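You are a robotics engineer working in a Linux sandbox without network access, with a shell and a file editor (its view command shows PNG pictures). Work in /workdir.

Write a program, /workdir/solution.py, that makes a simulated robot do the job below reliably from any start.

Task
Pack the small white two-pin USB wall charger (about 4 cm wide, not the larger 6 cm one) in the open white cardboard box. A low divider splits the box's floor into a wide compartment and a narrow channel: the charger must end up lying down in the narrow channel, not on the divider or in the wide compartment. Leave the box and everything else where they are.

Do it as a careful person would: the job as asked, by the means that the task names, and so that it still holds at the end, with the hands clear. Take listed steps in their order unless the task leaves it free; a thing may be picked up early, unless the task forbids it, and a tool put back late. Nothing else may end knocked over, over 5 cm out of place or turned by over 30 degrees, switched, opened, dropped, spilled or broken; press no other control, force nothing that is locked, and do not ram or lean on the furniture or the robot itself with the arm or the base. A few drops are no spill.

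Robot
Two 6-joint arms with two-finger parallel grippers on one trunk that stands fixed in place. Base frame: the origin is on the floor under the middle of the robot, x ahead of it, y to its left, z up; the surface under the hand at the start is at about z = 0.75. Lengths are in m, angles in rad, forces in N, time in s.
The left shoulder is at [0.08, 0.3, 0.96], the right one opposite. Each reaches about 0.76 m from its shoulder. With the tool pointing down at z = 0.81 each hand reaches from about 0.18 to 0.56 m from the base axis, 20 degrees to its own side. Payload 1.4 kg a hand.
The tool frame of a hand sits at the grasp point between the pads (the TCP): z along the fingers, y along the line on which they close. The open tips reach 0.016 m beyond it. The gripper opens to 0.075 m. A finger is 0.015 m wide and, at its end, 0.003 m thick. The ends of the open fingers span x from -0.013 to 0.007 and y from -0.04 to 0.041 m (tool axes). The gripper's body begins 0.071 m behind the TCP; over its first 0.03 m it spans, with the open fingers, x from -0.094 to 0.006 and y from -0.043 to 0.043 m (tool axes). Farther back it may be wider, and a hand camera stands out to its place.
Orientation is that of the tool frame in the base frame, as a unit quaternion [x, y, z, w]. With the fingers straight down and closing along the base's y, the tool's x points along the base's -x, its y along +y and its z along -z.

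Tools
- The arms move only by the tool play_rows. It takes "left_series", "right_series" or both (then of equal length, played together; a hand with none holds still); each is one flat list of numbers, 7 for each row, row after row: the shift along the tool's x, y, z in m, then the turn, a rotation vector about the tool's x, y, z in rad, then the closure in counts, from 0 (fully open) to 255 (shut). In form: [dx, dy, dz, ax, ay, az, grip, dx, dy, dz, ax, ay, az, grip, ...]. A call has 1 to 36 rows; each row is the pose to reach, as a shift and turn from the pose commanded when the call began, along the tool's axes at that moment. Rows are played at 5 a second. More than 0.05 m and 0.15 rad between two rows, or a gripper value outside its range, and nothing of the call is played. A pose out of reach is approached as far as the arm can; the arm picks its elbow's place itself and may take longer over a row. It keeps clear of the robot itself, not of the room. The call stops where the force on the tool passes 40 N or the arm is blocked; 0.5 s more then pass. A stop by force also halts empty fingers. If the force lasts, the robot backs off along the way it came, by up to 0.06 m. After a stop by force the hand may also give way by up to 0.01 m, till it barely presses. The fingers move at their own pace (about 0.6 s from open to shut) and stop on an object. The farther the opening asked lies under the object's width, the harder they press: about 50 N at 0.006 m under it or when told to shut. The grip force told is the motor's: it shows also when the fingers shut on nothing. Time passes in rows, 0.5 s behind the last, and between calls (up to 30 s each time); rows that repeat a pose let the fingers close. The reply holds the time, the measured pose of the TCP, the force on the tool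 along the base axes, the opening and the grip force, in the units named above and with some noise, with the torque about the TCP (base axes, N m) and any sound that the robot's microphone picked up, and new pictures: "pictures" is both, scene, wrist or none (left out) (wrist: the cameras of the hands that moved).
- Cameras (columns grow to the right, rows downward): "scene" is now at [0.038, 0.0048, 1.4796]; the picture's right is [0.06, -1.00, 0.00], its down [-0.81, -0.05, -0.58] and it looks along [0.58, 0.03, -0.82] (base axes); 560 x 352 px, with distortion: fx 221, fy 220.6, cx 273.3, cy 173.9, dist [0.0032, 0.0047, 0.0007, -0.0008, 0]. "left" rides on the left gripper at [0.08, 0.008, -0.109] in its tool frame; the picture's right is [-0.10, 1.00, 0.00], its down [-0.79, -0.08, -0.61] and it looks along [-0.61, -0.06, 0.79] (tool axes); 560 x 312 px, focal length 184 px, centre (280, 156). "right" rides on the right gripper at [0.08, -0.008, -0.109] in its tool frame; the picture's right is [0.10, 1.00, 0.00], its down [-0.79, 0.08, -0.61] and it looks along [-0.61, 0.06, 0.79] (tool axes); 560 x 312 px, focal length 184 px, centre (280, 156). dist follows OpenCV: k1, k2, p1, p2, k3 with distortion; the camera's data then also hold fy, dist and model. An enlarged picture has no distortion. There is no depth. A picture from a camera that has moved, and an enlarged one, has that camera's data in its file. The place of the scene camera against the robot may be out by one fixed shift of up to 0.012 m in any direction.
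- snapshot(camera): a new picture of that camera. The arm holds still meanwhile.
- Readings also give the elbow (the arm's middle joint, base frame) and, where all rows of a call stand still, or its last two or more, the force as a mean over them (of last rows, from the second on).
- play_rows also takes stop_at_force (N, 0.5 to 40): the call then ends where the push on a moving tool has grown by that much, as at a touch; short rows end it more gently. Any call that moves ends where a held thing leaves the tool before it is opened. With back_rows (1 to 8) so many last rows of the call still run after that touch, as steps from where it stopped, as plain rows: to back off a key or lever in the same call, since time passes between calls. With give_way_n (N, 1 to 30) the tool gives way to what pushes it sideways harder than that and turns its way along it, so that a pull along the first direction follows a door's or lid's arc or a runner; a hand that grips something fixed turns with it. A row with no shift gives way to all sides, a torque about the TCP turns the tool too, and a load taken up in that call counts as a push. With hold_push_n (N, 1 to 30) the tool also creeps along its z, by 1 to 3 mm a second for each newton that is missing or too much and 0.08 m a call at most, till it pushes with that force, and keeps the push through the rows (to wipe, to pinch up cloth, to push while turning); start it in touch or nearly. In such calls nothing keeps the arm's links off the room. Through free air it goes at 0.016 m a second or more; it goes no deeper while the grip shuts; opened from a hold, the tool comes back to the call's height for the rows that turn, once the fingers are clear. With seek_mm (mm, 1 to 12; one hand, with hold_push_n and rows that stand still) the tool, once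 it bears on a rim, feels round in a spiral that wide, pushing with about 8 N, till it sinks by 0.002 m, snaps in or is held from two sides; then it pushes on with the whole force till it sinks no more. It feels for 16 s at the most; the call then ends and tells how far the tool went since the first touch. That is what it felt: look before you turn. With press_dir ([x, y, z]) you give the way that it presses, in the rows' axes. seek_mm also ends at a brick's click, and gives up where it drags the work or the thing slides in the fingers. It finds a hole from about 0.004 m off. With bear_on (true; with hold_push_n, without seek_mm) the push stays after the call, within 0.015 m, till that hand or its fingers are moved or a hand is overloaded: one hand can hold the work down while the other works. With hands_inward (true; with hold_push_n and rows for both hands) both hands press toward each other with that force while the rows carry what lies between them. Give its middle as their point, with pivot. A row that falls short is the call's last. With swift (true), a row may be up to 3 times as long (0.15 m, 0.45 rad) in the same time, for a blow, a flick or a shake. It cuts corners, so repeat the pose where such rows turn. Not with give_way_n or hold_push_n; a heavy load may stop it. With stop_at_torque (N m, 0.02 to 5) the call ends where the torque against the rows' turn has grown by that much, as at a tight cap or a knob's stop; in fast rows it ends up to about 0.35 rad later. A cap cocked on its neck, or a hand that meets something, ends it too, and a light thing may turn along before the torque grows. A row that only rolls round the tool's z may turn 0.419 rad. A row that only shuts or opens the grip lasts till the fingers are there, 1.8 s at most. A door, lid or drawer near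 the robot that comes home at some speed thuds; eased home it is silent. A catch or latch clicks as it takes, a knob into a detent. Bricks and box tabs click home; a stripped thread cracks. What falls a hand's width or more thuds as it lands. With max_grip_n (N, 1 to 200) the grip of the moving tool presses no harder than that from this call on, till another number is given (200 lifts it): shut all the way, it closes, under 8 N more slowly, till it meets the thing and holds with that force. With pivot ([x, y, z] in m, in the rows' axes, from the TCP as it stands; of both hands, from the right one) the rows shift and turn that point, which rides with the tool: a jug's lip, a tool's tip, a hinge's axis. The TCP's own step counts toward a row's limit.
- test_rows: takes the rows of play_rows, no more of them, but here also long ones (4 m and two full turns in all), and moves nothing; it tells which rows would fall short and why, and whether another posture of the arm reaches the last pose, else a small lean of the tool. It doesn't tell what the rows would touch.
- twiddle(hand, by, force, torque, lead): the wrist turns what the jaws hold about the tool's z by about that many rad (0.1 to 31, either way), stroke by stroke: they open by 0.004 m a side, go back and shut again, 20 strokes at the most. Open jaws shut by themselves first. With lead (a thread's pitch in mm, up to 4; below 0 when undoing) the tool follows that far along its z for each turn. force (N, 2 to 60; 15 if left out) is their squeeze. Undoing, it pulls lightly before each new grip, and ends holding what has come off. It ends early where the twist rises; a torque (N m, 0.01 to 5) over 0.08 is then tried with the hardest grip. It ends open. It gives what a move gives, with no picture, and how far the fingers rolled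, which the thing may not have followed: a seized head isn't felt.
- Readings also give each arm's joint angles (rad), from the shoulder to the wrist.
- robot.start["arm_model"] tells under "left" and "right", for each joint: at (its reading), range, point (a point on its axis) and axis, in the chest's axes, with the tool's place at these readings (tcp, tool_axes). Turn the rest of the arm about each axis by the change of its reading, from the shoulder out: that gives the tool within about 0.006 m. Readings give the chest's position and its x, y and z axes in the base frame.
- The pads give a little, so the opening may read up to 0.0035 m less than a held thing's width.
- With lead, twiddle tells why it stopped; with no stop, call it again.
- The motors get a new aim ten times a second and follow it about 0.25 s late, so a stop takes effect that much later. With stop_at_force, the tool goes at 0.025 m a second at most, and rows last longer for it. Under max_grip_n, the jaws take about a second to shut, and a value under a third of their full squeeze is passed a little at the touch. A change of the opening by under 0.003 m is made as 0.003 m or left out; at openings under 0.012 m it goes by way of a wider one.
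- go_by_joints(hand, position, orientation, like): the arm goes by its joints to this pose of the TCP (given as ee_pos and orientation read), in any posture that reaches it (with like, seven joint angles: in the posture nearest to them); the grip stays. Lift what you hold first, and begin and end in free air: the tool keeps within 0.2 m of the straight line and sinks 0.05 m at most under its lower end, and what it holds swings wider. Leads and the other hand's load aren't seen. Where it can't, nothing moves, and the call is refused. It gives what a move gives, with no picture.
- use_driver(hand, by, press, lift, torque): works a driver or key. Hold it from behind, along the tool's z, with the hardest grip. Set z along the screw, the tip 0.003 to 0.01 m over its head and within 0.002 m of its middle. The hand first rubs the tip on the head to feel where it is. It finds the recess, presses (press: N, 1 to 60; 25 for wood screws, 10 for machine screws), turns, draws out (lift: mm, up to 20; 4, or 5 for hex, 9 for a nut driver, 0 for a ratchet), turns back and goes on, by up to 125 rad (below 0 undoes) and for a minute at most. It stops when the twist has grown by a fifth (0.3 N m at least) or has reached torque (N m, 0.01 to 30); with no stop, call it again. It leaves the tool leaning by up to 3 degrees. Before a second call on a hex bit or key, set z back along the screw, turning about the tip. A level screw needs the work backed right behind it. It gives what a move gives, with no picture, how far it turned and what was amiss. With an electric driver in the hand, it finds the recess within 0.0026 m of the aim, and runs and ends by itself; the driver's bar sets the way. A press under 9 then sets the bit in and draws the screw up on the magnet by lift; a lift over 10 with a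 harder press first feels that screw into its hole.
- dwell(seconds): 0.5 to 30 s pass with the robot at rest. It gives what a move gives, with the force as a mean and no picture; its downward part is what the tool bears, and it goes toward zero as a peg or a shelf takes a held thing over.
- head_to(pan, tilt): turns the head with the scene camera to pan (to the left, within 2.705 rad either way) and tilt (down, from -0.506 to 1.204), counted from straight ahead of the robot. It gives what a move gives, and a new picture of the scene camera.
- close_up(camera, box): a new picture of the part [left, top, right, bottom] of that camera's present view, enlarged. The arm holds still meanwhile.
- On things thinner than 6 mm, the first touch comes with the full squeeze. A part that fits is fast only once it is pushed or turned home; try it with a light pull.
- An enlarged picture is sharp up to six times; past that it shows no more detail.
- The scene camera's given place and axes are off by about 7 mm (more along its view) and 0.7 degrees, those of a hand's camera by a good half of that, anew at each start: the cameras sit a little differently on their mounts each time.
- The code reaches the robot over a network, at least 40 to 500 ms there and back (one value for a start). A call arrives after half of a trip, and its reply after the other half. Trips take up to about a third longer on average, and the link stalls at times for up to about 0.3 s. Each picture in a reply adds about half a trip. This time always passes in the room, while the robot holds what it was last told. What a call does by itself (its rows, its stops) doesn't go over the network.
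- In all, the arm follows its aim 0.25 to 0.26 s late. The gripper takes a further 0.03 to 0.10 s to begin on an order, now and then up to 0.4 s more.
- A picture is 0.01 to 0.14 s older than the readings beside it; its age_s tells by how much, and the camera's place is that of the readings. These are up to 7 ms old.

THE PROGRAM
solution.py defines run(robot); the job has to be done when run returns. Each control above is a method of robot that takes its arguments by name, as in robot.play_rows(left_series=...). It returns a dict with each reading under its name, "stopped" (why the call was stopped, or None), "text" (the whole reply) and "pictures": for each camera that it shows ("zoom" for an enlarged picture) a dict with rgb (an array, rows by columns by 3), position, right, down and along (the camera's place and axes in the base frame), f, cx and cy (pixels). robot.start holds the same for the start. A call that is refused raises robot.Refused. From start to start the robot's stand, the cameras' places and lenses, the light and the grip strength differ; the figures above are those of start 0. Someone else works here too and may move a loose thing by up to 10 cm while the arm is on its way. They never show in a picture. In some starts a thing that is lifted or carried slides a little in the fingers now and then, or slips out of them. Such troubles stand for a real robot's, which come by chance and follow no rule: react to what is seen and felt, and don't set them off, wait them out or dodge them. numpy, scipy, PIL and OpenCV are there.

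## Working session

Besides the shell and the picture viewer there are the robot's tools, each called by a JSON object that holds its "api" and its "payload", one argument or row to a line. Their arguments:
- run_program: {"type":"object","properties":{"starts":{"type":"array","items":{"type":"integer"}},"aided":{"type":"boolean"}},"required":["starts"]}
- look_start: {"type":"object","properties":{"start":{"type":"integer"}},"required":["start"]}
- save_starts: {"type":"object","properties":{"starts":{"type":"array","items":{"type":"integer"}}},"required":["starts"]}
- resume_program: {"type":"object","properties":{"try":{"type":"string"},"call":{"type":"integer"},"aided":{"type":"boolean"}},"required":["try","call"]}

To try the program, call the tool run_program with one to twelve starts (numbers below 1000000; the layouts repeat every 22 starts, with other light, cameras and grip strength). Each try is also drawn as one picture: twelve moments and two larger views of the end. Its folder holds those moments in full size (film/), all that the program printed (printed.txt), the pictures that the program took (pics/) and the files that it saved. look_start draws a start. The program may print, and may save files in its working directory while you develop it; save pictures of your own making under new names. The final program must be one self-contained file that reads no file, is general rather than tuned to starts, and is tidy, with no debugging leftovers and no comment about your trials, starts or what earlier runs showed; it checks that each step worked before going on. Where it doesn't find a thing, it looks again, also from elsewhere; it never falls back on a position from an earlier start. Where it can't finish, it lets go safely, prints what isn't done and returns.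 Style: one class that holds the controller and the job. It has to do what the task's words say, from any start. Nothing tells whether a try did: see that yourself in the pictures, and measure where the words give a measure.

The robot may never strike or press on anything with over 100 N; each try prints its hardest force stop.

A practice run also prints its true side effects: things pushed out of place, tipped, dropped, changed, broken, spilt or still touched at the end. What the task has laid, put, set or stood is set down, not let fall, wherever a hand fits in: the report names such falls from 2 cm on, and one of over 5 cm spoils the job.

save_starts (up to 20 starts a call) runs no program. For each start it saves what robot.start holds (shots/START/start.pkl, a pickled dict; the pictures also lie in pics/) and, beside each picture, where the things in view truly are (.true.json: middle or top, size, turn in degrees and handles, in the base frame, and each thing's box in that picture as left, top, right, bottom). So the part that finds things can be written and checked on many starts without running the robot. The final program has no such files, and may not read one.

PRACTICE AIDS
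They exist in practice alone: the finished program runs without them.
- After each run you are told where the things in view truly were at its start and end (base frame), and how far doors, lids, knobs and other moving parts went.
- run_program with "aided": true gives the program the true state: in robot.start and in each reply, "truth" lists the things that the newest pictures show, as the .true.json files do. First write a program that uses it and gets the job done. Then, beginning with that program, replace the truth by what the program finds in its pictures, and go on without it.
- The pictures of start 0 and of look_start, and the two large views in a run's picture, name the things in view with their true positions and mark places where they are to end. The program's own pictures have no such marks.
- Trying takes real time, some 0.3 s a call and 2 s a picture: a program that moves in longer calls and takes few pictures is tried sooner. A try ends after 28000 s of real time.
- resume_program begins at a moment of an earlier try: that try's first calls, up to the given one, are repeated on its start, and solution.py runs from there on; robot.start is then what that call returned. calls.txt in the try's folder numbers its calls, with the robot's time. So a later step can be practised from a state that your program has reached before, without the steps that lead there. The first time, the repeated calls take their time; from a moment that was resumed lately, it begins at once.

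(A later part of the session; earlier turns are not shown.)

View /workdir/pics/z.png

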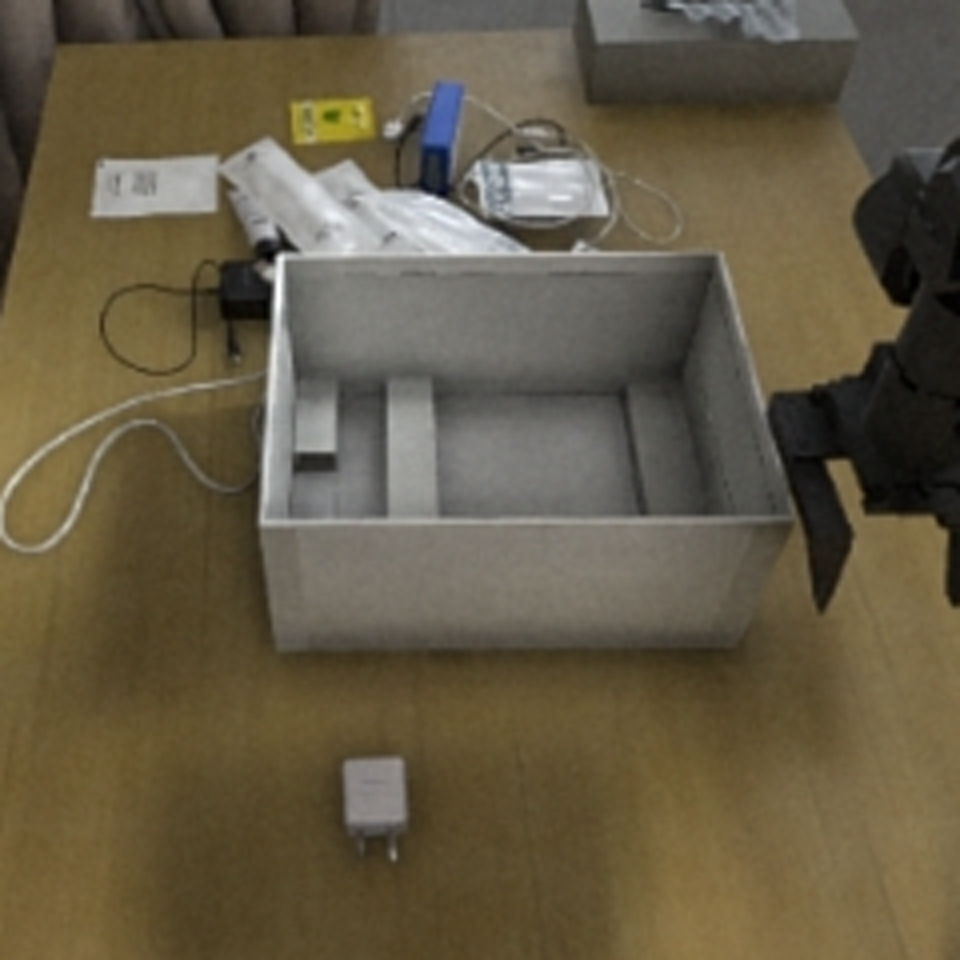

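```bash
mkdir -p /workdir/dev && cd /workdir && cat > dev/kin.py <<'EOF'
import numpy as np, pickle
from scipy.spatial.transform import Rotation as Rot
from scipy.optimize import least_squares
class Arm:
    def __init__(s, start, hand='right'):
        m=start['arm_model'][hand]
        s.at=np.array(m['at']); s.rng=np.array(m['range']); s.pt=np.array(m['point']); s.ax=np.array(m['axis'])
        s.tcp=np.array(m['tcp']); s.R=np.array(m['tool_axes']).T
        s.chest=np.array(start['chest position']); s.free=[0,1,3,4,5,6]
    def fk(s,q,all=False):
        R=np.eye(3); t=np.zeros(3); pts=[]
        for i in s.free:
            pts.append(R@s.pt[i]+t+s.chest)
            Ri=Rot.from_rotvec(s.ax[i]/np.linalg.norm(s.ax[i])*(q[i]-s.at[i])).as_matrix()
            t=R@(s.pt[i]-Ri@s.pt[i])+t; R=R@Ri
        p=R@s.tcp+t+s.chest
        return (p,R@s.R,pts) if all else (p,R@s.R)
    def ik(s,p,R,q0=None):
        q0=s.at if q0 is None else np.array(q0)
        def full(x):
            q=np.zeros(7); q[s.free]=x; return q
        def res(x):
            pp,RR=s.fk(full(x)); return np.r_[pp-p,0.2*Rot.from_matrix(RR@R.T).as_rotvec()]
        lo,hi=s.rng[s.free].T
        r=least_squares(res,np.clip(q0[s.free],lo+1e-3,hi-1e-3),bounds=(lo,hi))
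        return full(r.x),np.linalg.norm(r.fun)
DOWN=np.diag([-1.,1,-1])
def ori(yaw,tilt=0,tdir=0):
    """yaw about base z, then the fingers lean by tilt toward heading tdir (deg)"""
    a=np.radians(tdir)
    return Rot.from_rotvec(np.radians(tilt)*np.array([np.sin(a),-np.cos(a),0])).as_matrix()@Rot.from_euler('z',yaw,degrees=True).as_matrix()@DOWN
EOF
python3 -c "
import sys; sys.path.insert(0,'dev')
from kin import *
np.set_printoptions(precision=3,suppress=True)
st=pickle.load(open('shots/2/start.pkl','rb'))
A=Arm(st)
print(A.fk(st['right_joint angles']), Rot.from_quat(st['right_orientation']).as_matrix())
for p,o in [((.33,0,.765),(0,0,0)),((.33,0.05,.765),(0,0,0)),((.33,0.05,.765),(90,0,0)),((.33,0.05,.765),(-60,0,0)),((.33,0.05,.96),(0,0,0)),((.5,0,.96),(0,20,0)),((.55,0,.96),(0,30,0)),((.55,0,.96),(0,30,30)),((.55,0,.96),(90,30,60)),((.55,-0.05,.96),(90,20,30))]:
    print(p,o,A.ik(np.array(p),ori(*o)))
for y in (-0.05,0,0.05):
  for x in (0.52,0.567):
    for yaw in (-90,-3,30,87,150,177):
      out=[]
      for td in (0,30,60,90):
        for t in range(0,60,2):
            q,e=A.ik(np.array([x,y,0.767]),ori(yaw,t,td),[.5,1,0,.8,1,1.57,np.radians(30-yaw)])
            if e<1e-4 and q[3]>0.25: out.append(t);break
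        else: out.append(None)
      print(y,x,yaw,out)
"

```

```text
(array([ 0.397, -0.303,  0.885]), array([[-1.   ,  0.   ,  0.001],
       [ 0.   ,  1.   , -0.005],
       [-0.001, -0.005, -1.   ]])) [[-1.     0.     0.   ]
 [ 0.     1.    -0.006]
 [-0.    -0.006 -1.   ]]
(0.33, 0, 0.765) (0, 0, 0) (array([0.762, 0.847, 0.   , 1.503, 0.791, 1.571, 0.762]), np.float64(1.8623141957871013e-11))
(0.33, 0.05, 0.765) (0, 0, 0) (array([0.839, 0.981, 0.   , 1.245, 0.916, 1.571, 0.839]), np.float64(7.451299703642212e-12))
(0.33, 0.05, 0.765) (90, 0, 0) (array([ 0.97 ,  1.012,  0.   ,  1.184,  0.946,  1.571, -0.601]), np.float64(7.654379713181941e-10))
(0.33, 0.05, 0.765) (-60, 0, 0) (array([0.818, 0.824, 0.   , 1.548, 0.77 , 1.571, 1.865]), np.float64(1.3388463154290206e-07))
(0.33, 0.05, 0.96) (0, 0, 0) (array([0.838, 0.826, 0.   , 0.748, 1.536, 1.568, 0.841]), np.float64(0.007697199376052763))
(0.5, 0, 0.96) (0, 20, 0) (array([0.615, 1.095, 0.   , 0.24 , 1.466, 1.769, 0.581]), np.float64(0.013173168648396984))
(0.55, 0, 0.96) (0, 30, 0) (array([0.593, 1.12 , 0.   , 0.24 , 1.28 , 1.853, 0.518]), np.float64(0.013569560161930712))
(0.55, 0, 0.96) (0, 30, 30) (array([0.51 , 1.118, 0.   , 0.24 , 1.252, 1.564, 0.512]), np.float64(0.002113397829620789))
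(0.55, 0, 0.96) (90, 30, 60) (array([ 0.54 ,  1.114,  0.   ,  0.24 ,  1.311,  1.326, -0.971]), np.float64(0.002291444974188615))
(0.55, -0.05, 0.96) (90, 20, 30) (array([ 0.542,  1.107,  0.   ,  0.24 ,  1.429,  1.577, -1.032]), np.float64(0.004257618812631564))
-0.05 0.52 -90 [0, 0, 0, 0]
-0.05 0.52 -3 [8, 8, 8, 18]
-0.05 0.52 30 [10, 8, 10, 20]
-0.05 0.52 87 [4, 4, 4, 8]
-0.05 0.52 150 [0, 0, 0, 0]
-0.05 0.52 177 [None, None, None, None]
-0.05 0.567 -90 [4, 4, 4, 10]
-0.05 0.567 -3 [20, 18, 22, None]
-0.05 0.567 30 [22, 18, 22, 56]
-0.05 0.567 87 [16, 14, 16, 30]
-0.05 0.567 150 [None, None, 48, None]
-0.05 0.567 177 [None, None, None, None]
0 0.52 -90 [46, None, 8, 6]
0 0.52 -3 [16, 14, 16, 28]
0 0.52 30 [18, 16, 16, 30]
0 0.52 87 [14, 12, 12, 18]
0 0.52 150 [0, 0, 0, 0]
0 0.52 177 [None, None, None, None]
0 0.567 -90 [10, 10, 10, 22]
0 0.567 -3 [26, 22, 28, None]
0 0.567 30 [28, 24, 28, None]
0 0.567 87 [24, 20, 22, 40]
0 0.567 150 [12, 10, 10, 52]
0 0.567 177 [None, None, None, None]
0.05 0.52 -90 [56, None, None, None]
0.05 0.52 -3 [24, 20, 22, 40]
0.05 0.52 30 [28, 22, 24, 40]
0.05 0.52 87 [24, 18, 20, 30]
0.05 0.52 150 [10, 8, 8, 12]
0.05 0.52 177 [None, None, None, None]
0.05 0.567 -90 [50, None, None, 34]
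0.05 0.567 -3 [34, 28, 34, None]
0.05 0.567 30 [38, 30, 34, None]
0.05 0.567 87 [36, 28, 30, 50]
0.05 0.567 150 [22, 16, 18, 28]
0.05 0.567 177 [None, None, None, None]
```

```bash
cd /workdir && cat > dev/base.py <<'EOF'
import numpy as np, pickle
from scipy.spatial.transform import Rotation as Rot, Slerp
np.set_printoptions(precision=4,suppress=True,linewidth=200)
DOWN=np.diag([-1.,1,-1])
def ori(yaw,tilt=0,tdir=0):
    a=np.radians(tdir)
    return Rot.from_rotvec(np.radians(tilt)*np.array([np.sin(a),-np.cos(a),0])).as_matrix()@Rot.from_euler('z',yaw,degrees=True).as_matrix()@DOWN
class C:
    def __init__(s,robot,hand='right'):
        s.r=robot; s.h=hand; s.o=robot.start; s.log=[('start',robot.start)]
        s.p=np.array(s.o[hand+'_ee_pos']); s.R=Rot.from_quat(s.o[hand+'_orientation']).as_matrix(); s.g=0
    def keep(s,tag,o):
        s.log.append((tag,o)); return o
    def move(s,p=None,R=None,g=None,v=0.04,w=0.13,hold=0,tag='',**kw):
        p=s.p if p is None else np.array(p,float); R=s.R if R is None else R
        if g is not None: s.g=g
        d=s.R.T@(p-s.p); rv=Rot.from_matrix(s.R.T@R).as_rotvec()
        n=int(max(1,np.ceil(np.linalg.norm(d)/v),np.ceil(np.linalg.norm(rv)/w)))
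        rows=[[*(d*min(k,n)/n),*(rv*min(k,n)/n),s.g] for k in range(1,n+1+hold)]
        s.o=s.keep(tag,s.r.play_rows(**{s.h+'_series':[float(x) for r in rows for x in r]},**kw))
        s.p,s.R=p,R
        m=np.array(s.o[s.h+'_ee_pos']); Rm=Rot.from_quat(s.o[s.h+'_orientation']).as_matrix()
        print(tag,'t',s.o['time_s'],'cmd',p,'err',m-p,np.degrees(Rot.from_matrix(Rm@R.T).as_rotvec()).round(1),'F',s.o[s.h+'_contact_force'],'w',s.o[s.h+'_width'],s.o[s.h+'_finger_force'],s.o['stopped'],s.o[s.h+'_joint angles'])
        return s.o
    def save(s):
        pickle.dump(s.log,open('log.pkl','wb'))
def proj(cam,P):
    d=np.asarray(P,float)-cam['position']; z=d@cam['along']
    return np.stack([cam['cx']+cam['f']*(d@cam['right'])/z,cam['cy']+cam.get('fy',cam['f'])*(d@cam['down'])/z],-1)
def zoombox(cam,P,half):
    u,v=proj(cam,P); H,W=cam['rgb'].shape[:2]
    hh=half*H/W
    u=np.clip(u,half,W-half); v=np.clip(v,hh,H-hh)
    return [int(u-half),int(v-hh),int(u+half),int(v+hh)]
EOF
cat dev/base.py > solution.py; cat >> solution.py <<'EOF'
def run(robot):
    c=C(robot)
    try:
        o=c.keep('head',robot.head_to(pan=-0.1,tilt=0.95)); cam=o['pictures']['scene']
        print(o['text'])
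        o=c.keep('zbox',robot.close_up(camera='scene',box=zoombox(cam,[.562,-.1,.825],90))); print(o['text']); print({k:(v if k!='rgb' else v.shape) for k,v in o['pictures']['zoom'].items()}); print(o.keys())
        c.keep('zch',robot.close_up(camera='scene',box=zoombox(cam,[.331,0,.76],46)))
        c.keep('zhand',robot.close_up(camera='scene',box=zoombox(cam,[.4,-.3,.97],90)))
        c.move([.36,-.28,.94],ori(0,15,0),tag='up')
        c.move([.33,-0.0,.94],ori(0,10,40),tag='overch',pictures='both')
        c.move([.33,-0.0,.84],ori(0,0,40),tag='overch2',pictures='both')
        c.keep('zhand2',robot.close_up(camera='scene',box=zoombox(cam,[.35,0,.94],90)))
        c.move([.33,-0.0,.84],ori(90,0,40),tag='overch3',pictures='both')
        c.keep('zhand3',robot.close_up(camera='scene',box=zoombox(cam,[.35,0,.94],90)))
        c.move([.33,-0.0,.95],ori(30,15,40),tag='up2')
        c.move([.54,-0.03,.95],ori(0,32,30),tag='overbox',pictures='both')
        c.move([.60,-0.03,.95],ori(0,48,20),tag='overbox2',pictures='both')
        c.move([.56,-0.03,.95],ori(87,32,30),tag='overbox3',pictures='both')
        c.move([.56,-0.06,.95],ori(140,25,30),tag='overbox4',pictures='both')
        c.move([.57,-0.05,.95],ori(87,32,30),tag='overbox5')
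        c.move([.57,-0.05,.88],ori(87,25,30),tag='overbox6',pictures='both')
        print(c.o['text'])
    finally: c.save()
EOF
```

```text
(no output)
```

{"api": "run_program", "payload": {
  "starts": [2],
  "aided": true
}}

```text
start 2: the program ran to its end; ended at 30 s after 17 calls; force stops 0; side effects: none; picture: runs/004_start2/film.png
truly, at the start (base frame, m): small USB charger middle [0.331, 0.0, 0.761], turned -90.0 degrees; narrow box compartment top [0.567, -0.001, 0.753], turned -93.0 degrees; white box middle [0.562, -0.1, 0.825], turned -93.0 degrees; thick USB cable middle [0.67, 0.116, 0.759]; cotton bud sachet middle [0.783, -0.231, 0.762], turned -34.0 degrees; battery charger plug middle [0.739, 0.099, 0.755], turned 100.0 degrees; battery charger cord middle [0.771, 0.152, 0.761]
truly, at the end (base frame, m): small USB charger middle [0.331, 0.0, 0.761], turned -90.0 degrees; narrow box compartment top [0.567, -0.001, 0.753], turned -93.0 degrees; white box middle [0.562, -0.1, 0.825], turned -93.0 degrees; thick USB cable middle [0.67, 0.116, 0.759]; battery charger plug middle [0.739, 0.099, 0.755], turned 100.0 degrees; comb sachet middle [0.828, -0.073, 0.79], turned -57.0 degrees; battery charger middle [0.793, 0.069, 0.765], turned 178.0 degrees; battery charger cord middle [0.771, 0.152, 0.761]; tube cap middle [0.84, 0.069, 0.763], turned -78.0 degrees; long crested dental kit sachet middle [0.895, 0.047, 0.78], turned -60.0 degrees; hand cream tube middle [0.891, 0.079, 0.759], turned -78.0 degrees; face towel pack middle [0.895, -0.177, 0.783], turned -1.0 degrees; long USB cable middle [0.896, -0.172, 0.773]; battery output lead middle [0.942, -0.058, 0.769]; battery pack middle [0.968, -0.093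, 0.782], turned -13.0 degrees; short USB cable middle [0.933, -0.245, 0.753]
md [ 0.33 -0.    0.94] err [-0.0011 -0.0021  0.0009] [-0.1 -0.6  0.1] F [-5.6, -6.2, -3.8] w 0.075 0.2 None [0.768, 0.459, 0.0, 1.405, 1.1, 1.59, 0.764]
overch2 t 8.2 cmd [ 0.33 -0.    0.84] err [-0.0019 -0.001   0.0027] [-0.1  0.   0.1] F [-1.8, 0.0, 1.2] w 0.075 0.1 None [0.764, 0.712, 0.0, 1.41, 1.023, 1.571, 0.763]
overch3 t 12.3 cmd [ 0.33 -0.    0.84] err [ 0.0001 -0.0012 -0.0042] [-0.7  0.4 -0.4] F [4.3, 4.5, -0.9] w 0.075 0.1 None [0.904, 0.75, 0.0, 1.374, 1.031, 1.573, -0.66]
up2 t 15.6 cmd [ 0.33 -0.    0.95] err [-0.0007  0.0031 -0.0053] [-0.2  0.4  0.4] F [-0.7, -0.4, -0.5] w 0.075 0.1 None [0.824, 0.447, 0.0, 1.403, 1.038, 1.599, 0.29]
overbox t 17.7 cmd [ 0.54 -0.03  0.95] err [-0.0027 -0.0011  0.0028] [-0.4  0.   0.4] F [0.1, -0.6, -0.4] w 0.075 0.0 None [0.469, 0.771, 0.0, 0.929, 0.888, 1.545, 0.468]
overbox2 t 19.4 cmd [ 0.6  -0.03  0.95] err [-0.0019  0.0019 -0.008 ] [-0.   1.1  0.4] F [1.5, 1.4, -0.7] w 0.075 0.1 None [0.457, 0.763, 0.0, 1.107, 0.456, 1.641, 0.424]
overbox3 t 22.9 cmd [ 0.56 -0.03  0.95] err [0.0029 0.0009 0.0039] [ 1.  -0.7 -0.3] F [2.5, 0.7, 1.4] w 0.075 0.1 None [0.56, 0.799, 0.0, 0.915, 0.85, 1.585, -0.955]
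overbox4 t 25.6 cmd [ 0.56 -0.06  0.95] err [ 0.0015  0.0032 -0.0054] [ 0.1  0.5 -0. ] F [9.2, 5.4, 1.9] w 0.075 0.0 None [0.525, 0.7, 0.0, 1.131, 0.883, 1.567, -1.915]
overbox5 t 28.2 cmd [ 0.57 -0.05  0.95] err [-0.0023  0.0016  0.0038] [ 0.  -0.3  0.3] F [0.3, 0.4, 0.5] w 0.075 0.0 None [0.525, 0.784, 0.0, 0.937, 0.86, 1.571, -0.998]
overbox6 t 29.4 cmd [ 0.57 -0.05  0.88] err [-0.0011  0.002   0.005 ] [ 0.  -0.2  0.2] F [-0.3, 0.1, 0.7] w 0.075 0.0 None [0.525, 0.942, 0.0, 0.88, 0.878, 1.571, -0.998]
time_s: 29.4
left_ee_pos: [0.3954, 0.2984, 0.8869]
left_orientation: [0.003, 1.0, -0.003, -0.003]
left_contact_force: [0.4, -0.3, -0.1]
left_ft_torque: [0.0, 0.01, -0.02]
left_width: 0.075
left_finger_force: 0.1
left_joint angles: [0.002, 0.464, 0.0, 1.623, 1.059, 1.564, -0.005]
left_elbow: [0.1979, 0.3, 1.1959]
right_ee_pos: [0.5689, -0.048, 0.885]
right_orientation: [-0.673, 0.706, -0.051, 0.212]
right_contact_force: [-0.3, 0.1, 0.7]
right_ft_torque: [-0.04, 0.04, 0.01]
right_width: 0.075
right_finger_force: 0.0
right_joint angles: [0.525, 0.942, 0.0, 0.88, 0.878, 1.571, -0.998]
right_elbow: [0.2619, -0.1828, 1.1149]
right joints allow a turn about the tool's z of: [3.142, -1.047]
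chest position: [-0.0001, 0.0, 0.96]
chest axes: [[1.0, 0.0, 0.0], [0.0, 1.0, 0.0], [0.0, 0.0, 1.0]]
head pan, tilt: [-0.098, 0.949]
```

```bash
cd /workdir && ls runs/004_start2 runs/004_start2/pics runs/004_start2/film; cat runs/004_start2/calls.txt | cut -c1-100; sed -n 18,50p runs/004_start2/printed.txt | cut -c1-600
```

```text
runs/004_start2:
calls.txt
film
film.png
log.pkl
pics
printed.txt
solution.py

runs/004_start2/film:
00_0s.png
01_1s.png
02_6s.png
03_8s.png
04_12s.png
05_18s.png
06_18s.png
07_19s.png
08_23s.png
09_26s.png
10_29s.png
11_30s.png

runs/004_start2/pics:
000_left.json
000_left.png
000_right.json
000_right.png
000_scene.json
000_scene.png
001_scene.json
001_scene.png
002_zoom.json
002_zoom.png
003_zoom.json
003_zoom.png
004_zoom.json
004_zoom.png
006_right.json
006_right.png
006_scene.json
006_scene.png
007_right.json
007_right.png
007_scene.json
007_scene.png
008_zoom.json
008_zoom.png
009_right.json
009_right.png
009_scene.json
009_scene.png
010_zoom.json
010_zoom.png
012_right.json
012_right.png
012_scene.json
012_scene.png
013_right.json
013_right.png
013_scene.json
013_scene.png
014_right.json
014_right.png
014_scene.json
014_scene.png
015_right.json
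015_right.png
015_scene.json
015_scene.png
017_right.json
017_right.png
017_scene.json
017_scene.png
1 1.3 s head_to
2 1.7 s close_up
3 2.1 s close_up
4 2.6 s close_up
5 4.1 s play_rows
6 6.5 s play_rows
7 8.2 s play_rows
8 8.8 s close_up
9 12.3 s play_rows
10 12.9 s close_up
11 15.6 s play_rows
12 17.7 s play_rows
13 19.4 s play_rows
14 22.9 s play_rows
15 25.6 s play_rows
16 28.2 s play_rows
17 29.4 s play_rows
chest position: [-0.0001, 0.0, 0.96]
chest axes: [[1.0, 0.0, 0.0], [0.0, 1.0, 0.0], [0.0, 0.0, 1.0]]
head pan, tilt: [-0.098, 0.949]
3.06 times; it has an f, cx and cy of its own
{'position': array([ 0.038 , -0.0082,  1.48  ]), 'right': array([-0.0979, -0.9952,  0.    ]), 'down': array([-0.8093,  0.0796, -0.582 ]), 'along': array([ 0.5792, -0.057 , -0.8132]), 'f': 845.0, 'cx': 240.8, 'cy': 226.8, 'age_s': 0.054, 'rgb': (350, 560, 3)}
dict_keys(['stopped', 'text', '3.06 times; it has an f, cx and cy of its own', 'truth', 'pictures'])
up t 4.1 cmd [ 0.36 -0.28  0.94] err [ 0.0006 -0.0008 -0.0004] [0.3 0.4 0.2] F [2.6, 0.5, -0.6] w 0.075 0.1 None [0.061, 0.054, 0.0, 1.918, 0.916, 1.581, 0.058]
overch t 6.5 cmd [ 0.33 -0.    0.94] err [-0.0011 -0.0021  0.0009] [-0.1 -0.6  0.1] F [-5.6, -6.2, -3.8] w 0.075 0.2 None [0.768, 0.459, 0.0, 1.405, 1.1, 1.59, 0.764]
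overch2 t 8.2 cmd [ 0.33 -0.    0.84] err [-0.0019 -0.001   0.0027] [-0.1  0.   0.1] F [-1.8, 0.0, 1.2] w 0.075 0.1 None [0.764, 0.712, 0.0, 1.41, 1.023, 1.571, 0.763]
overch3 t 12.3 cmd [ 0.33 -0.    0.84] err [ 0.0001 -0.0012 -0.0042] [-0.7  0.4 -0.4] F [4.3, 4.5, -0.9] w 0.075 0.1 None [0.904, 0.75, 0.0, 1.374, 1.031, 1.573, -0.66]
up2 t 15.6 cmd [ 0.33 -0.    0.95] err [-0.0007  0.0031 -0.0053] [-0.2  0.4  0.4] F [-0.7, -0.4, -0.5] w 0.075 0.1 None [0.824, 0.447, 0.0, 1.403, 1.038, 1.599, 0.29]
overbox t 17.7 cmd [ 0.54 -0.03  0.95] err [-0.0027 -0.0011  0.0028] [-0.4  0.   0.4] F [0.1, -0.6, -0.4] w 0.075 0.0 None [0.469, 0.771, 0.0, 0.929, 0.888, 1.545, 0.468]
overbox2 t 19.4 cmd [ 0.6  -0.03  0.95] err [-0.0019  0.0019 -0.008 ] [-0.   1.1  0.4] F [1.5, 1.4, -0.7] w 0.075 0.1 None [0.457, 0.763, 0.0, 1.107, 0.456, 1.641, 0.424]
overbox3 t 22.9 cmd [ 0.56 -0.03  0.95] err [0.0029 0.0009 0.0039] [ 1.  -0.7 -0.3] F [2.5, 0.7, 1.4] w 0.075 0.1 None [0.56, 0.799, 0.0, 0.915, 0.85, 1.585, -0.955]
overbox4 t 25.6 cmd [ 0.56 -0.06  0.95] err [ 0.0015  0.0032 -0.0054] [ 0.1  0.5 -0. ] F [9.2, 5.4, 1.9] w 0.075 0.0 None [0.525, 0.7, 0.0, 1.131, 0.883, 1.567, -1.915]
overbox5 t 28.2 cmd [ 0.57 -0.05  0.95] err [-0.0023  0.0016  0.0038] [ 0.  -0.3  0.3] F [0.3, 0.4, 0.5] w 0.075 0.0 None [0.525, 0.784, 0.0, 0.937, 0.86, 1.571, -0.998]
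overbox6 t 29.4 cmd [ 0.57 -0.05  0.88] err [-0.0011  0.002   0.005 ] [ 0.  -0.2  0.2] F [-0.3, 0.1, 0.7] w 0.075 0.0 None [0.525, 0.942, 0.0, 0.88, 0.878, 1.571, -0.998]
time_s: 29.4
left_ee_pos: [0.3954, 0.2984, 0.8869]
left_orientation: [0.003, 1.0, -0.003, -0.003]
left_contact_force: [0.4, -0.3, -0.1]
left_ft_torque: [0.0, 0.01, -0.02]
left_width: 0.075
left_finger_force: 0.1
left_joint angles: [0.002, 0.464, 0.0, 1.623, 1.059, 1.564, -0.005]
left_elbow: [0.1979, 0.3, 1.1959]
right_ee_pos: [0.5689, -0.048, 0.885]
right_orientation: [-0.673, 0.706, -0.051, 0.212]
right_contact_force: [-0.3, 0.1, 0.7]
right_ft_torque: [-0.04, 0.04, 0.01]
right_width: 0.075
right_finger_force: 0.0
right_joint angles: [0.525, 0.942, 0.0, 0.88, 0.878, 1.571, -0.998]
```

View /workdir/runs/004_start2/film.png

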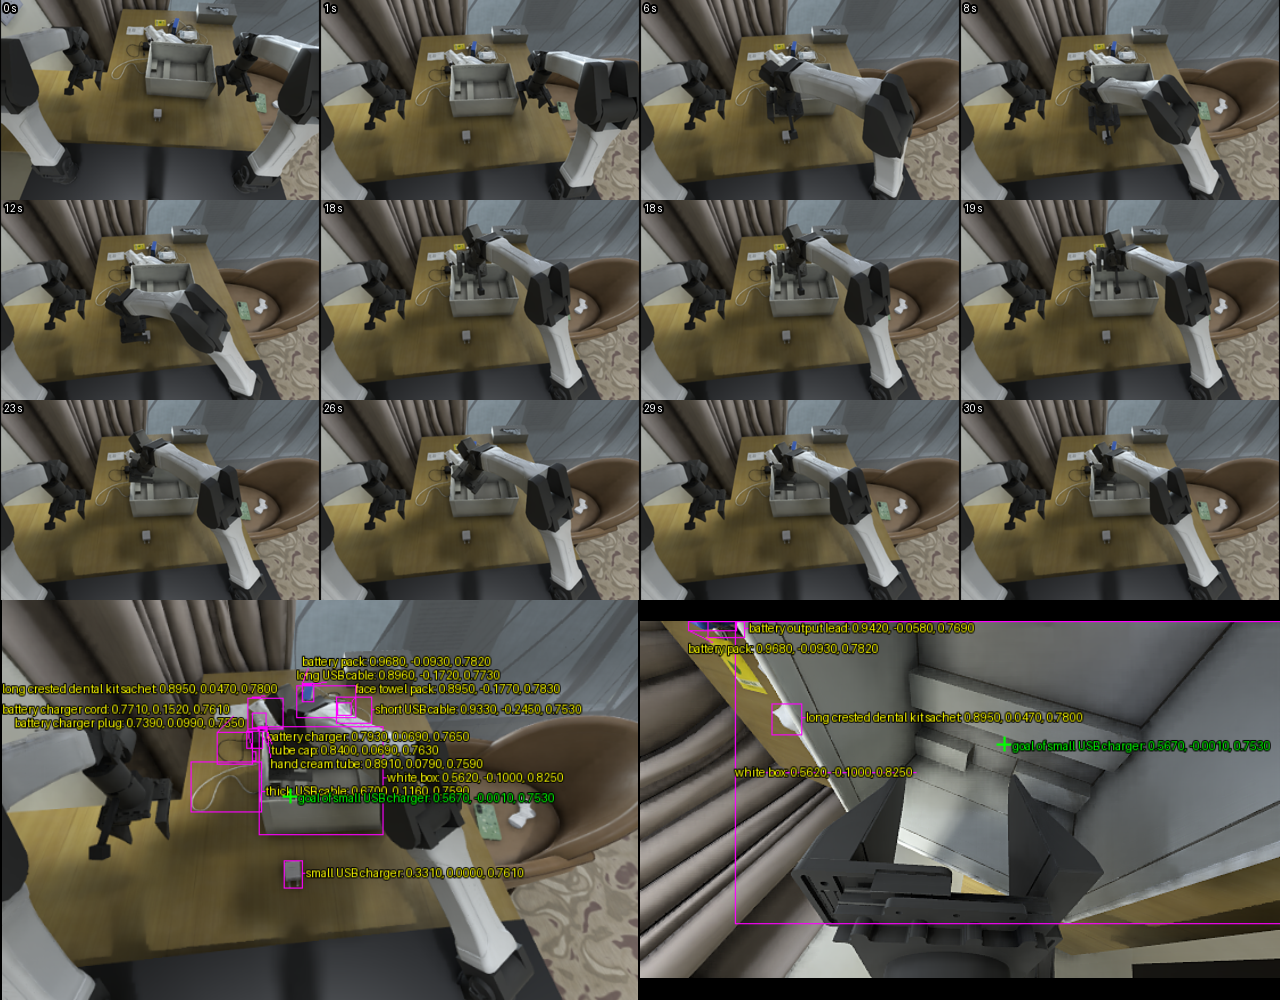

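```bash
cd /workdir && cat > dev/sheet.py <<'EOF'
import sys,cv2,numpy as np
def sheet(ims,out,cols=2,scale=1,labels=None):
    H=max(i.shape[0] for i in ims);W=max(i.shape[1] for i in ims)
    L=[]
    for k,i in enumerate(ims):
        c=np.zeros((H,W,3),np.uint8);c[:i.shape[0],:i.shape[1]]=i
        if scale!=1: c=cv2.resize(c,None,fx=scale,fy=scale,interpolation=cv2.INTER_CUBIC if scale>1 else cv2.INTER_AREA)
        if labels: cv2.putText(c,str(labels[k]),(4,16),0,0.5,(0,255,255),1)
        L.append(c)
    while len(L)%cols:L.append(L[0]*0)
    cv2.imwrite(out,np.vstack([np.hstack(L[k:k+cols]) for k in range(0,len(L),cols)]))
if __name__=='__main__':
    out,cols,scale=sys.argv[1],int(sys.argv[2]),float(sys.argv[3]); fs=sys.argv[4:]
    sheet([cv2.imread(f) for f in fs],out,cols,scale,[f.split('/')[-1][:-4] for f in fs])
EOF
P=runs/004_start2/pics; python3 dev/sheet.py pics/a.png 3 1 $P/002_zoom.png $P/003_zoom.png $P/004_zoom.png $P/008_zoom.png $P/010_zoom.png $P/006_right.png $P/007_right.png $P/009_right.png $P/012_right.png $P/013_right.png $P/014_right.png $P/015_right.png
```

```text
(no output)
```

View /workdir/pics/a.png

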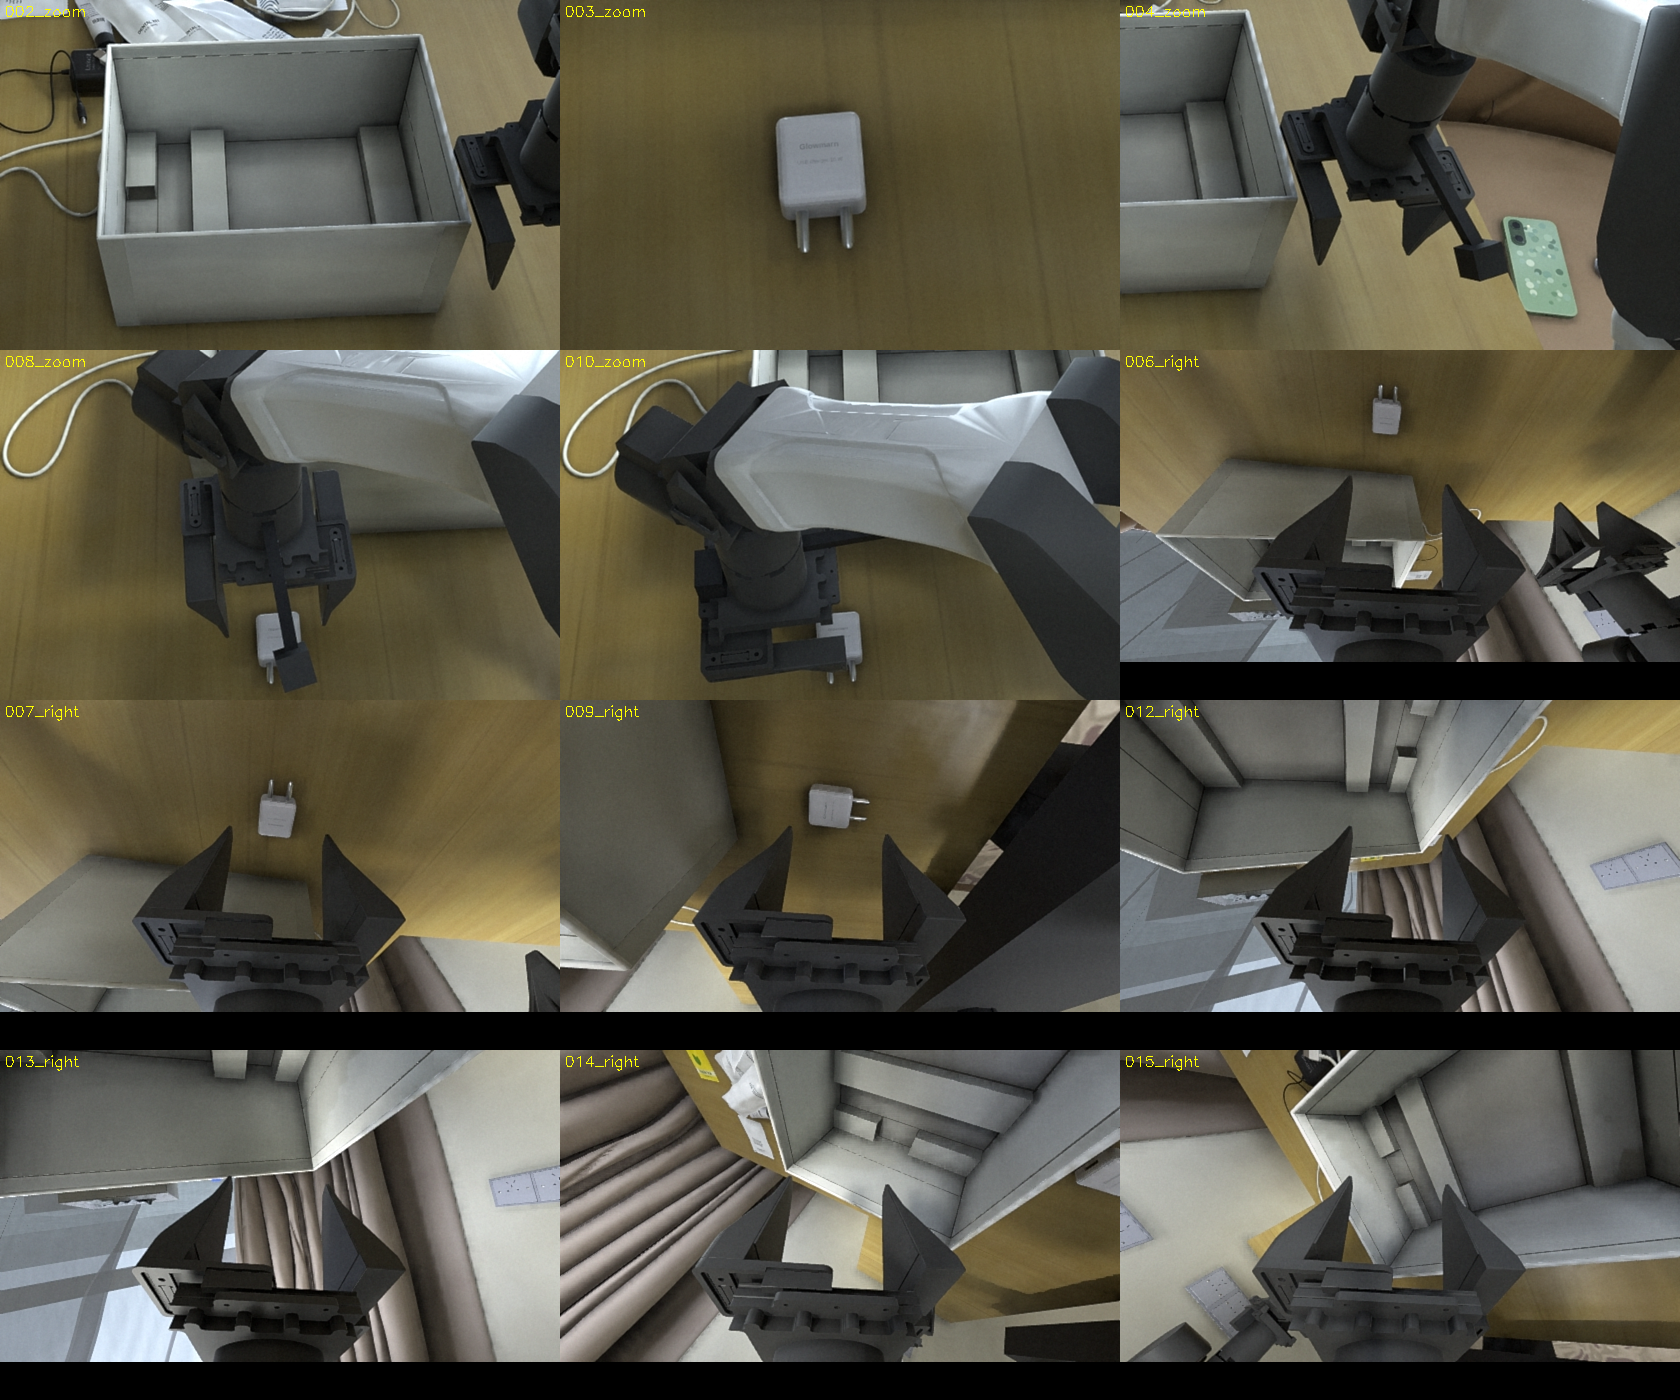

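```bash
cd /workdir && cat > dev/grid.py <<'EOF'
import sys,cv2,numpy as np
def grid(im,x0,y0,x1,y1,s,step=20,gain=1):
    c=cv2.resize(np.clip(im[y0:y1,x0:x1]*float(gain),0,255).astype(np.uint8),None,fx=s,fy=s,interpolation=cv2.INTER_CUBIC)
    for x in range((x0//step+1)*step,x1,step):
        X=int((x-x0+.5)*s); cv2.line(c,(X,0),(X,8),(0,255,255),1); cv2.putText(c,str(x),(X-12,20),0,0.4,(0,255,255),1)
        for y in range((y0//step+1)*step,y1,step): cv2.circle(c,(X,int((y-y0+.5)*s)),1,(0,0,255),-1)
    for y in range((y0//step+1)*step,y1,step):
        Y=int((y-y0+.5)*s); cv2.putText(c,str(y),(2,Y+4),0,0.4,(0,255,255),1)
    return c
if __name__=='__main__':
    a=sys.argv; cv2.imwrite(a[2],grid(cv2.imread(a[1]),*map(int,a[3:8]),gain=float(a[8]) if len(a)>8 else 1))
EOF
P=runs/004_start2/pics; python3 dev/grid.py $P/017_right.png pics/a.png 200 20 440 200 5 1.3;  python3 dev/grid.py $P/002_zoom.png pics/b.png 80 20 490 340 3
```

```text
(no output)
```

View /workdir/pics/a.png

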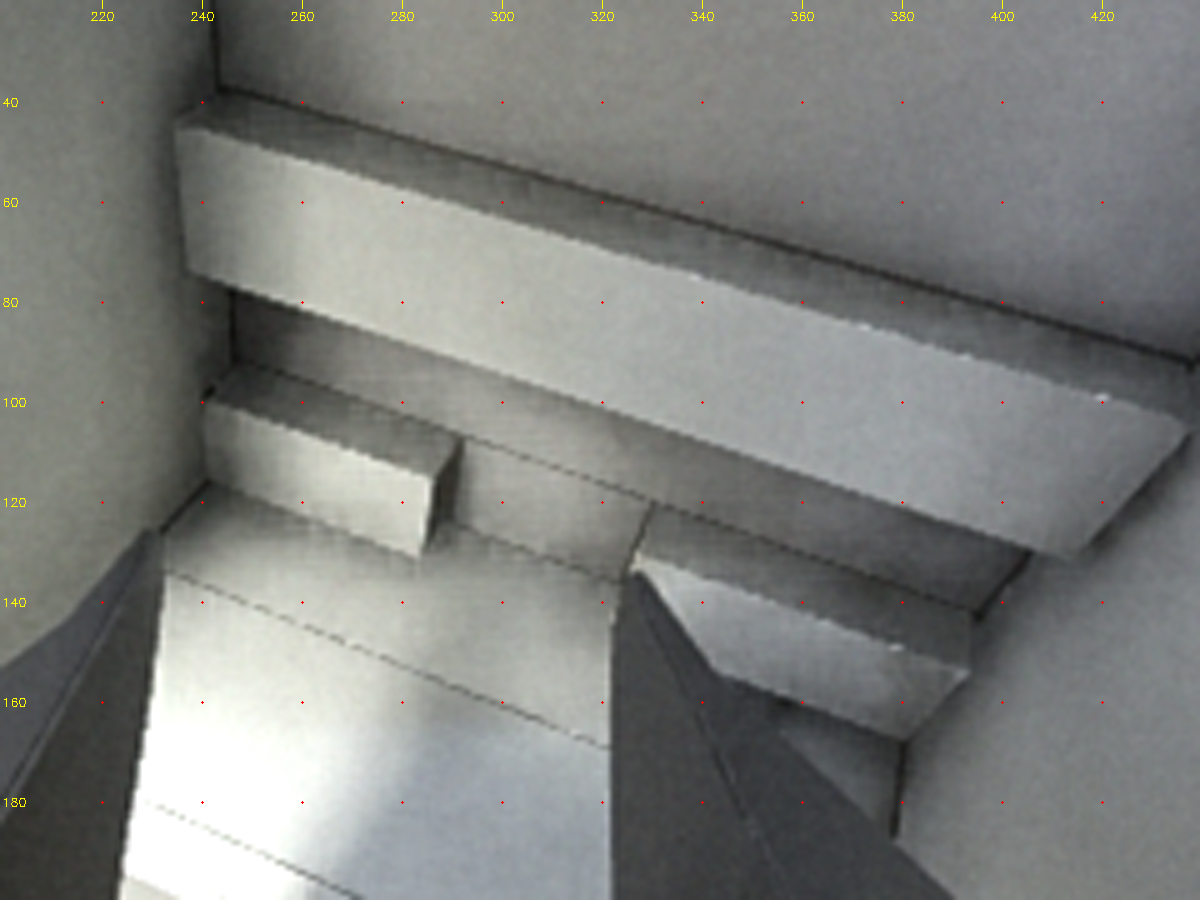

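View /workdir/pics/b.png

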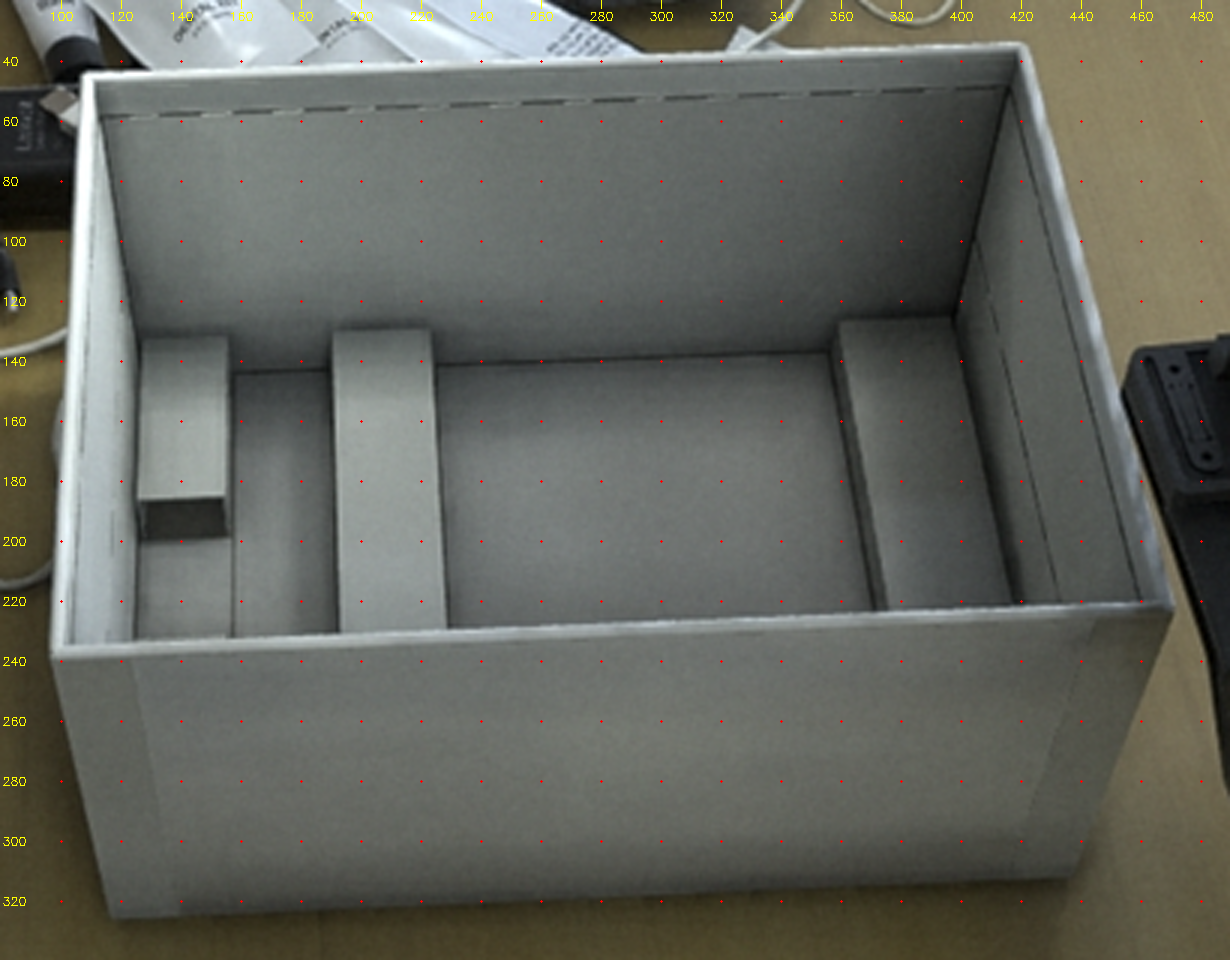

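```bash
cd /workdir && cat > dev/ba.py <<'EOF'
import numpy as np,pickle,json
from scipy.spatial.transform import Rotation as Rot
from scipy.optimize import least_squares
np.set_printoptions(precision=4,suppress=True,linewidth=200)
P='runs/004_start2/pics/'
cams=[json.load(open(P+f)) for f in('002_zoom.json','017_right.json')]
names=dict(ui=.112,vi=.152,d0=.045,d1=.0815,dh=.025,b0=.1165,b1=.15,bh=.025,g1=.03,g0=-.03,l0=-.15,l1=-.11,lh=.025)
def obs(m):
    g=type('o',(),m);U,V,H,F=.117,.157,.15,.003
    A=[((U,V,H),(83,72)),((U,-V,H),(1026,43)),((-U,-V,H),(1175,611)),((-U,V,H),(51,658)),((-U,V,0),(111,919)),((-U,-V,0),(1072,877)),
    ((g.ui,g.b1,g.bh),(141,338)),((g.ui,g.b0,g.bh),(228,336)),((g.g1,g.b0,g.bh),(224,496)),((g.g1,g.b1,g.bh),(138,499)),((g.g1,g.b0,F),(230,538)),
    ((g.ui,g.d1,g.dh),(333,331)),((g.ui,g.d0,g.dh),(430,329)),((g.ui,g.d0,F),(434,365)),((g.ui,g.l1,g.lh),(839,321)),((g.ui,g.l0,g.lh),(953,317)),((g.ui,g.l1,F),(830,352))]
    B=[((g.ui,g.d0,g.dh),(175,125)),((g.ui,g.d1,g.dh),(188,271)),((-g.ui,g.d0,g.dh),(1192,430)),((-g.ui,g.d1,g.dh),(1072,558)),((g.ui,g.d0,F),(218,89)),((-g.ui,g.d0,F),(1192,366)),
    ((g.ui,g.b0,g.bh),(204,398)),((g.g1,g.b0,g.bh),(432,477)),((g.g1,g.b1,g.bh),(420,557)),((g.ui,g.b1,g.bh),(208,480)),((g.g1,g.b0,F),(463,438)),((g.ui,g.b0,F),(234,360)),
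    ((g.g0,g.b0,F),(653,503)),((g.g0,g.b0,g.bh),(635,549)),((-g.ui,g.b0,g.bh),(970,671)),((-g.ui,g.b1,g.bh),(903,741)),((-g.ui,g.b0,F),(975,617))]
    return [(np.array([a for a,b in A]),np.array([b for a,b in A])/3+[80,20]),(np.array([a for a,b in B]),np.array([b for a,b in B])/5+[200,20])]
Rb=Rot.from_euler('z',-3,degrees=True).as_matrix();tb=np.array([.562,-.1,.75])
def res(x):
    r=[]
    for k,(X,uv) in enumerate(obs(dict(zip(names,x[12:])))):
        c=cams[k];R=Rot.from_rotvec(x[6*k:6*k+3]).as_matrix()@np.array([c['right'],c['down'],c['along']]).T
        d=(X@Rb.T+tb-c['position']-x[6*k+3:6*k+6])@R
        r.append((d[:,:2]/d[:,2:]*c['f']+[c['cx'],c['cy']]-uv).ravel())
    return np.concatenate(r)
s=least_squares(res,np.r_[np.zeros(12),list(names.values())])
print(np.degrees(s.x[:3]),s.x[3:6],np.degrees(s.x[6:9]),s.x[9:12]);print({k:round(float(v),4) for k,v in zip(names,s.x[12:])});print(s.fun.round(1))
EOF
python3 dev/ba.py; python3 -c "
import pickle
L=pickle.load(open('/workdir/runs/004_start2/log.pkl','rb'))
print(L[-1][1]['truth'][:4]); print(L[-1][1].keys())
n=set()
for t,o in L:
    for x in o.get('truth',[]) or []: n.add(x['name'])
print(n)"
```

```text
[-0.3442  0.186  -0.4735] [ 0.0079 -0.0016 -0.0034] [ 0.9091 -1.7731  1.8916] [-0.0033 -0.0036  0.0021]
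{'ui': 0.1122, 'vi': -0.1963, 'd0': 0.0434, 'd1': 0.0795, 'dh': 0.0243, 'b0': 0.119, 'b1': 0.1504, 'bh': 0.0248, 'g1': 0.0362, 'g0': -0.0233, 'l0': -0.152, 'l1': -0.1084, 'lh': 0.0204}
[-0.2  0.3  0.2 -0.1  0.1  0.1 -0.1 -0.3  0.3  0.3 -0.4  0.1  0.1  0.  -0.4 -0.3  0.6  0.3 -0.6  0.4  0.1 -1.2  0.3  0.3  0.5 -0.2 -0.7  0.5 -0.6 -0.  -0.  -0.1  0.6 -0.  -0.6 -0.4 -0.  -0.2  1.
 -0.7 -0.1  0.6  0.2  0.6 -0.9  0.5 -0.6 -0.3  0.2  0.5  0.5  0.2  0.3 -0.5 -0.3 -0.2  0.8 -0.1  0.1  0.1 -0.3  0.5 -0.2  0.1  0.5 -0.3 -0.4 -0.5]
[{'name': 'small USB charger', 'centre': [0.331, 0.0, 0.761], 'size': [0.038, 0.023, 0.061], 'yaw': -90.0, 'tilt': 90, 'foot_top_z': [0.75, 0.773]}, {'name': 'narrow box compartment', 'top': [0.567, -0.001, 0.753], 'size': [0.035, 0.222], 'yaw': -93.0}, {'name': 'white box', 'centre': [0.562, -0.1, 0.825], 'size': [0.314, 0.234, 0.15], 'yaw': -93.0, 'tilt': 0, 'foot_top_z': [0.75, 0.9]}, {'name': 'thick USB cable', 'centre': [0.67, 0.116, 0.759], 'corners': [[0.791, 0.005, 0.78], [0.588, 0.268, 0.752], [0.543, 0.24, 0.752], [0.72, -0.058, 0.753]], 'top_z': 0.789}]
dict_keys(['stopped', 'text', 'time_s', 'left_ee_pos', 'left_orientation', 'left_contact_force', 'left_ft_torque', 'left_width', 'left_finger_force', 'left_joint angles', 'left_elbow', 'right_ee_pos', 'right_orientation', 'right_contact_force', 'right_ft_torque', 'right_width', 'right_finger_force', 'right_joint angles', 'right_elbow', "right joints allow a turn about the tool's z of", 'chest position', 'chest axes', 'head pan, tilt', 'truth', 'pictures'])
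{'comb sachet', 'white box', 'long crested dental kit sachet', 'short USB cable', 'thick USB cable', 'long USB cable', 'battery output lead', 'battery pack', 'cotton bud sachet', 'hand cream tube', 'battery charger plug', 'small USB charger', 'battery charger cord', 'battery charger', 'bluish dental kit sachet', 'thick USB cable USB-A plug', 'narrow box compartment', 'tube cap', 'face towel pack', 'plain dental kit sachet'}
```

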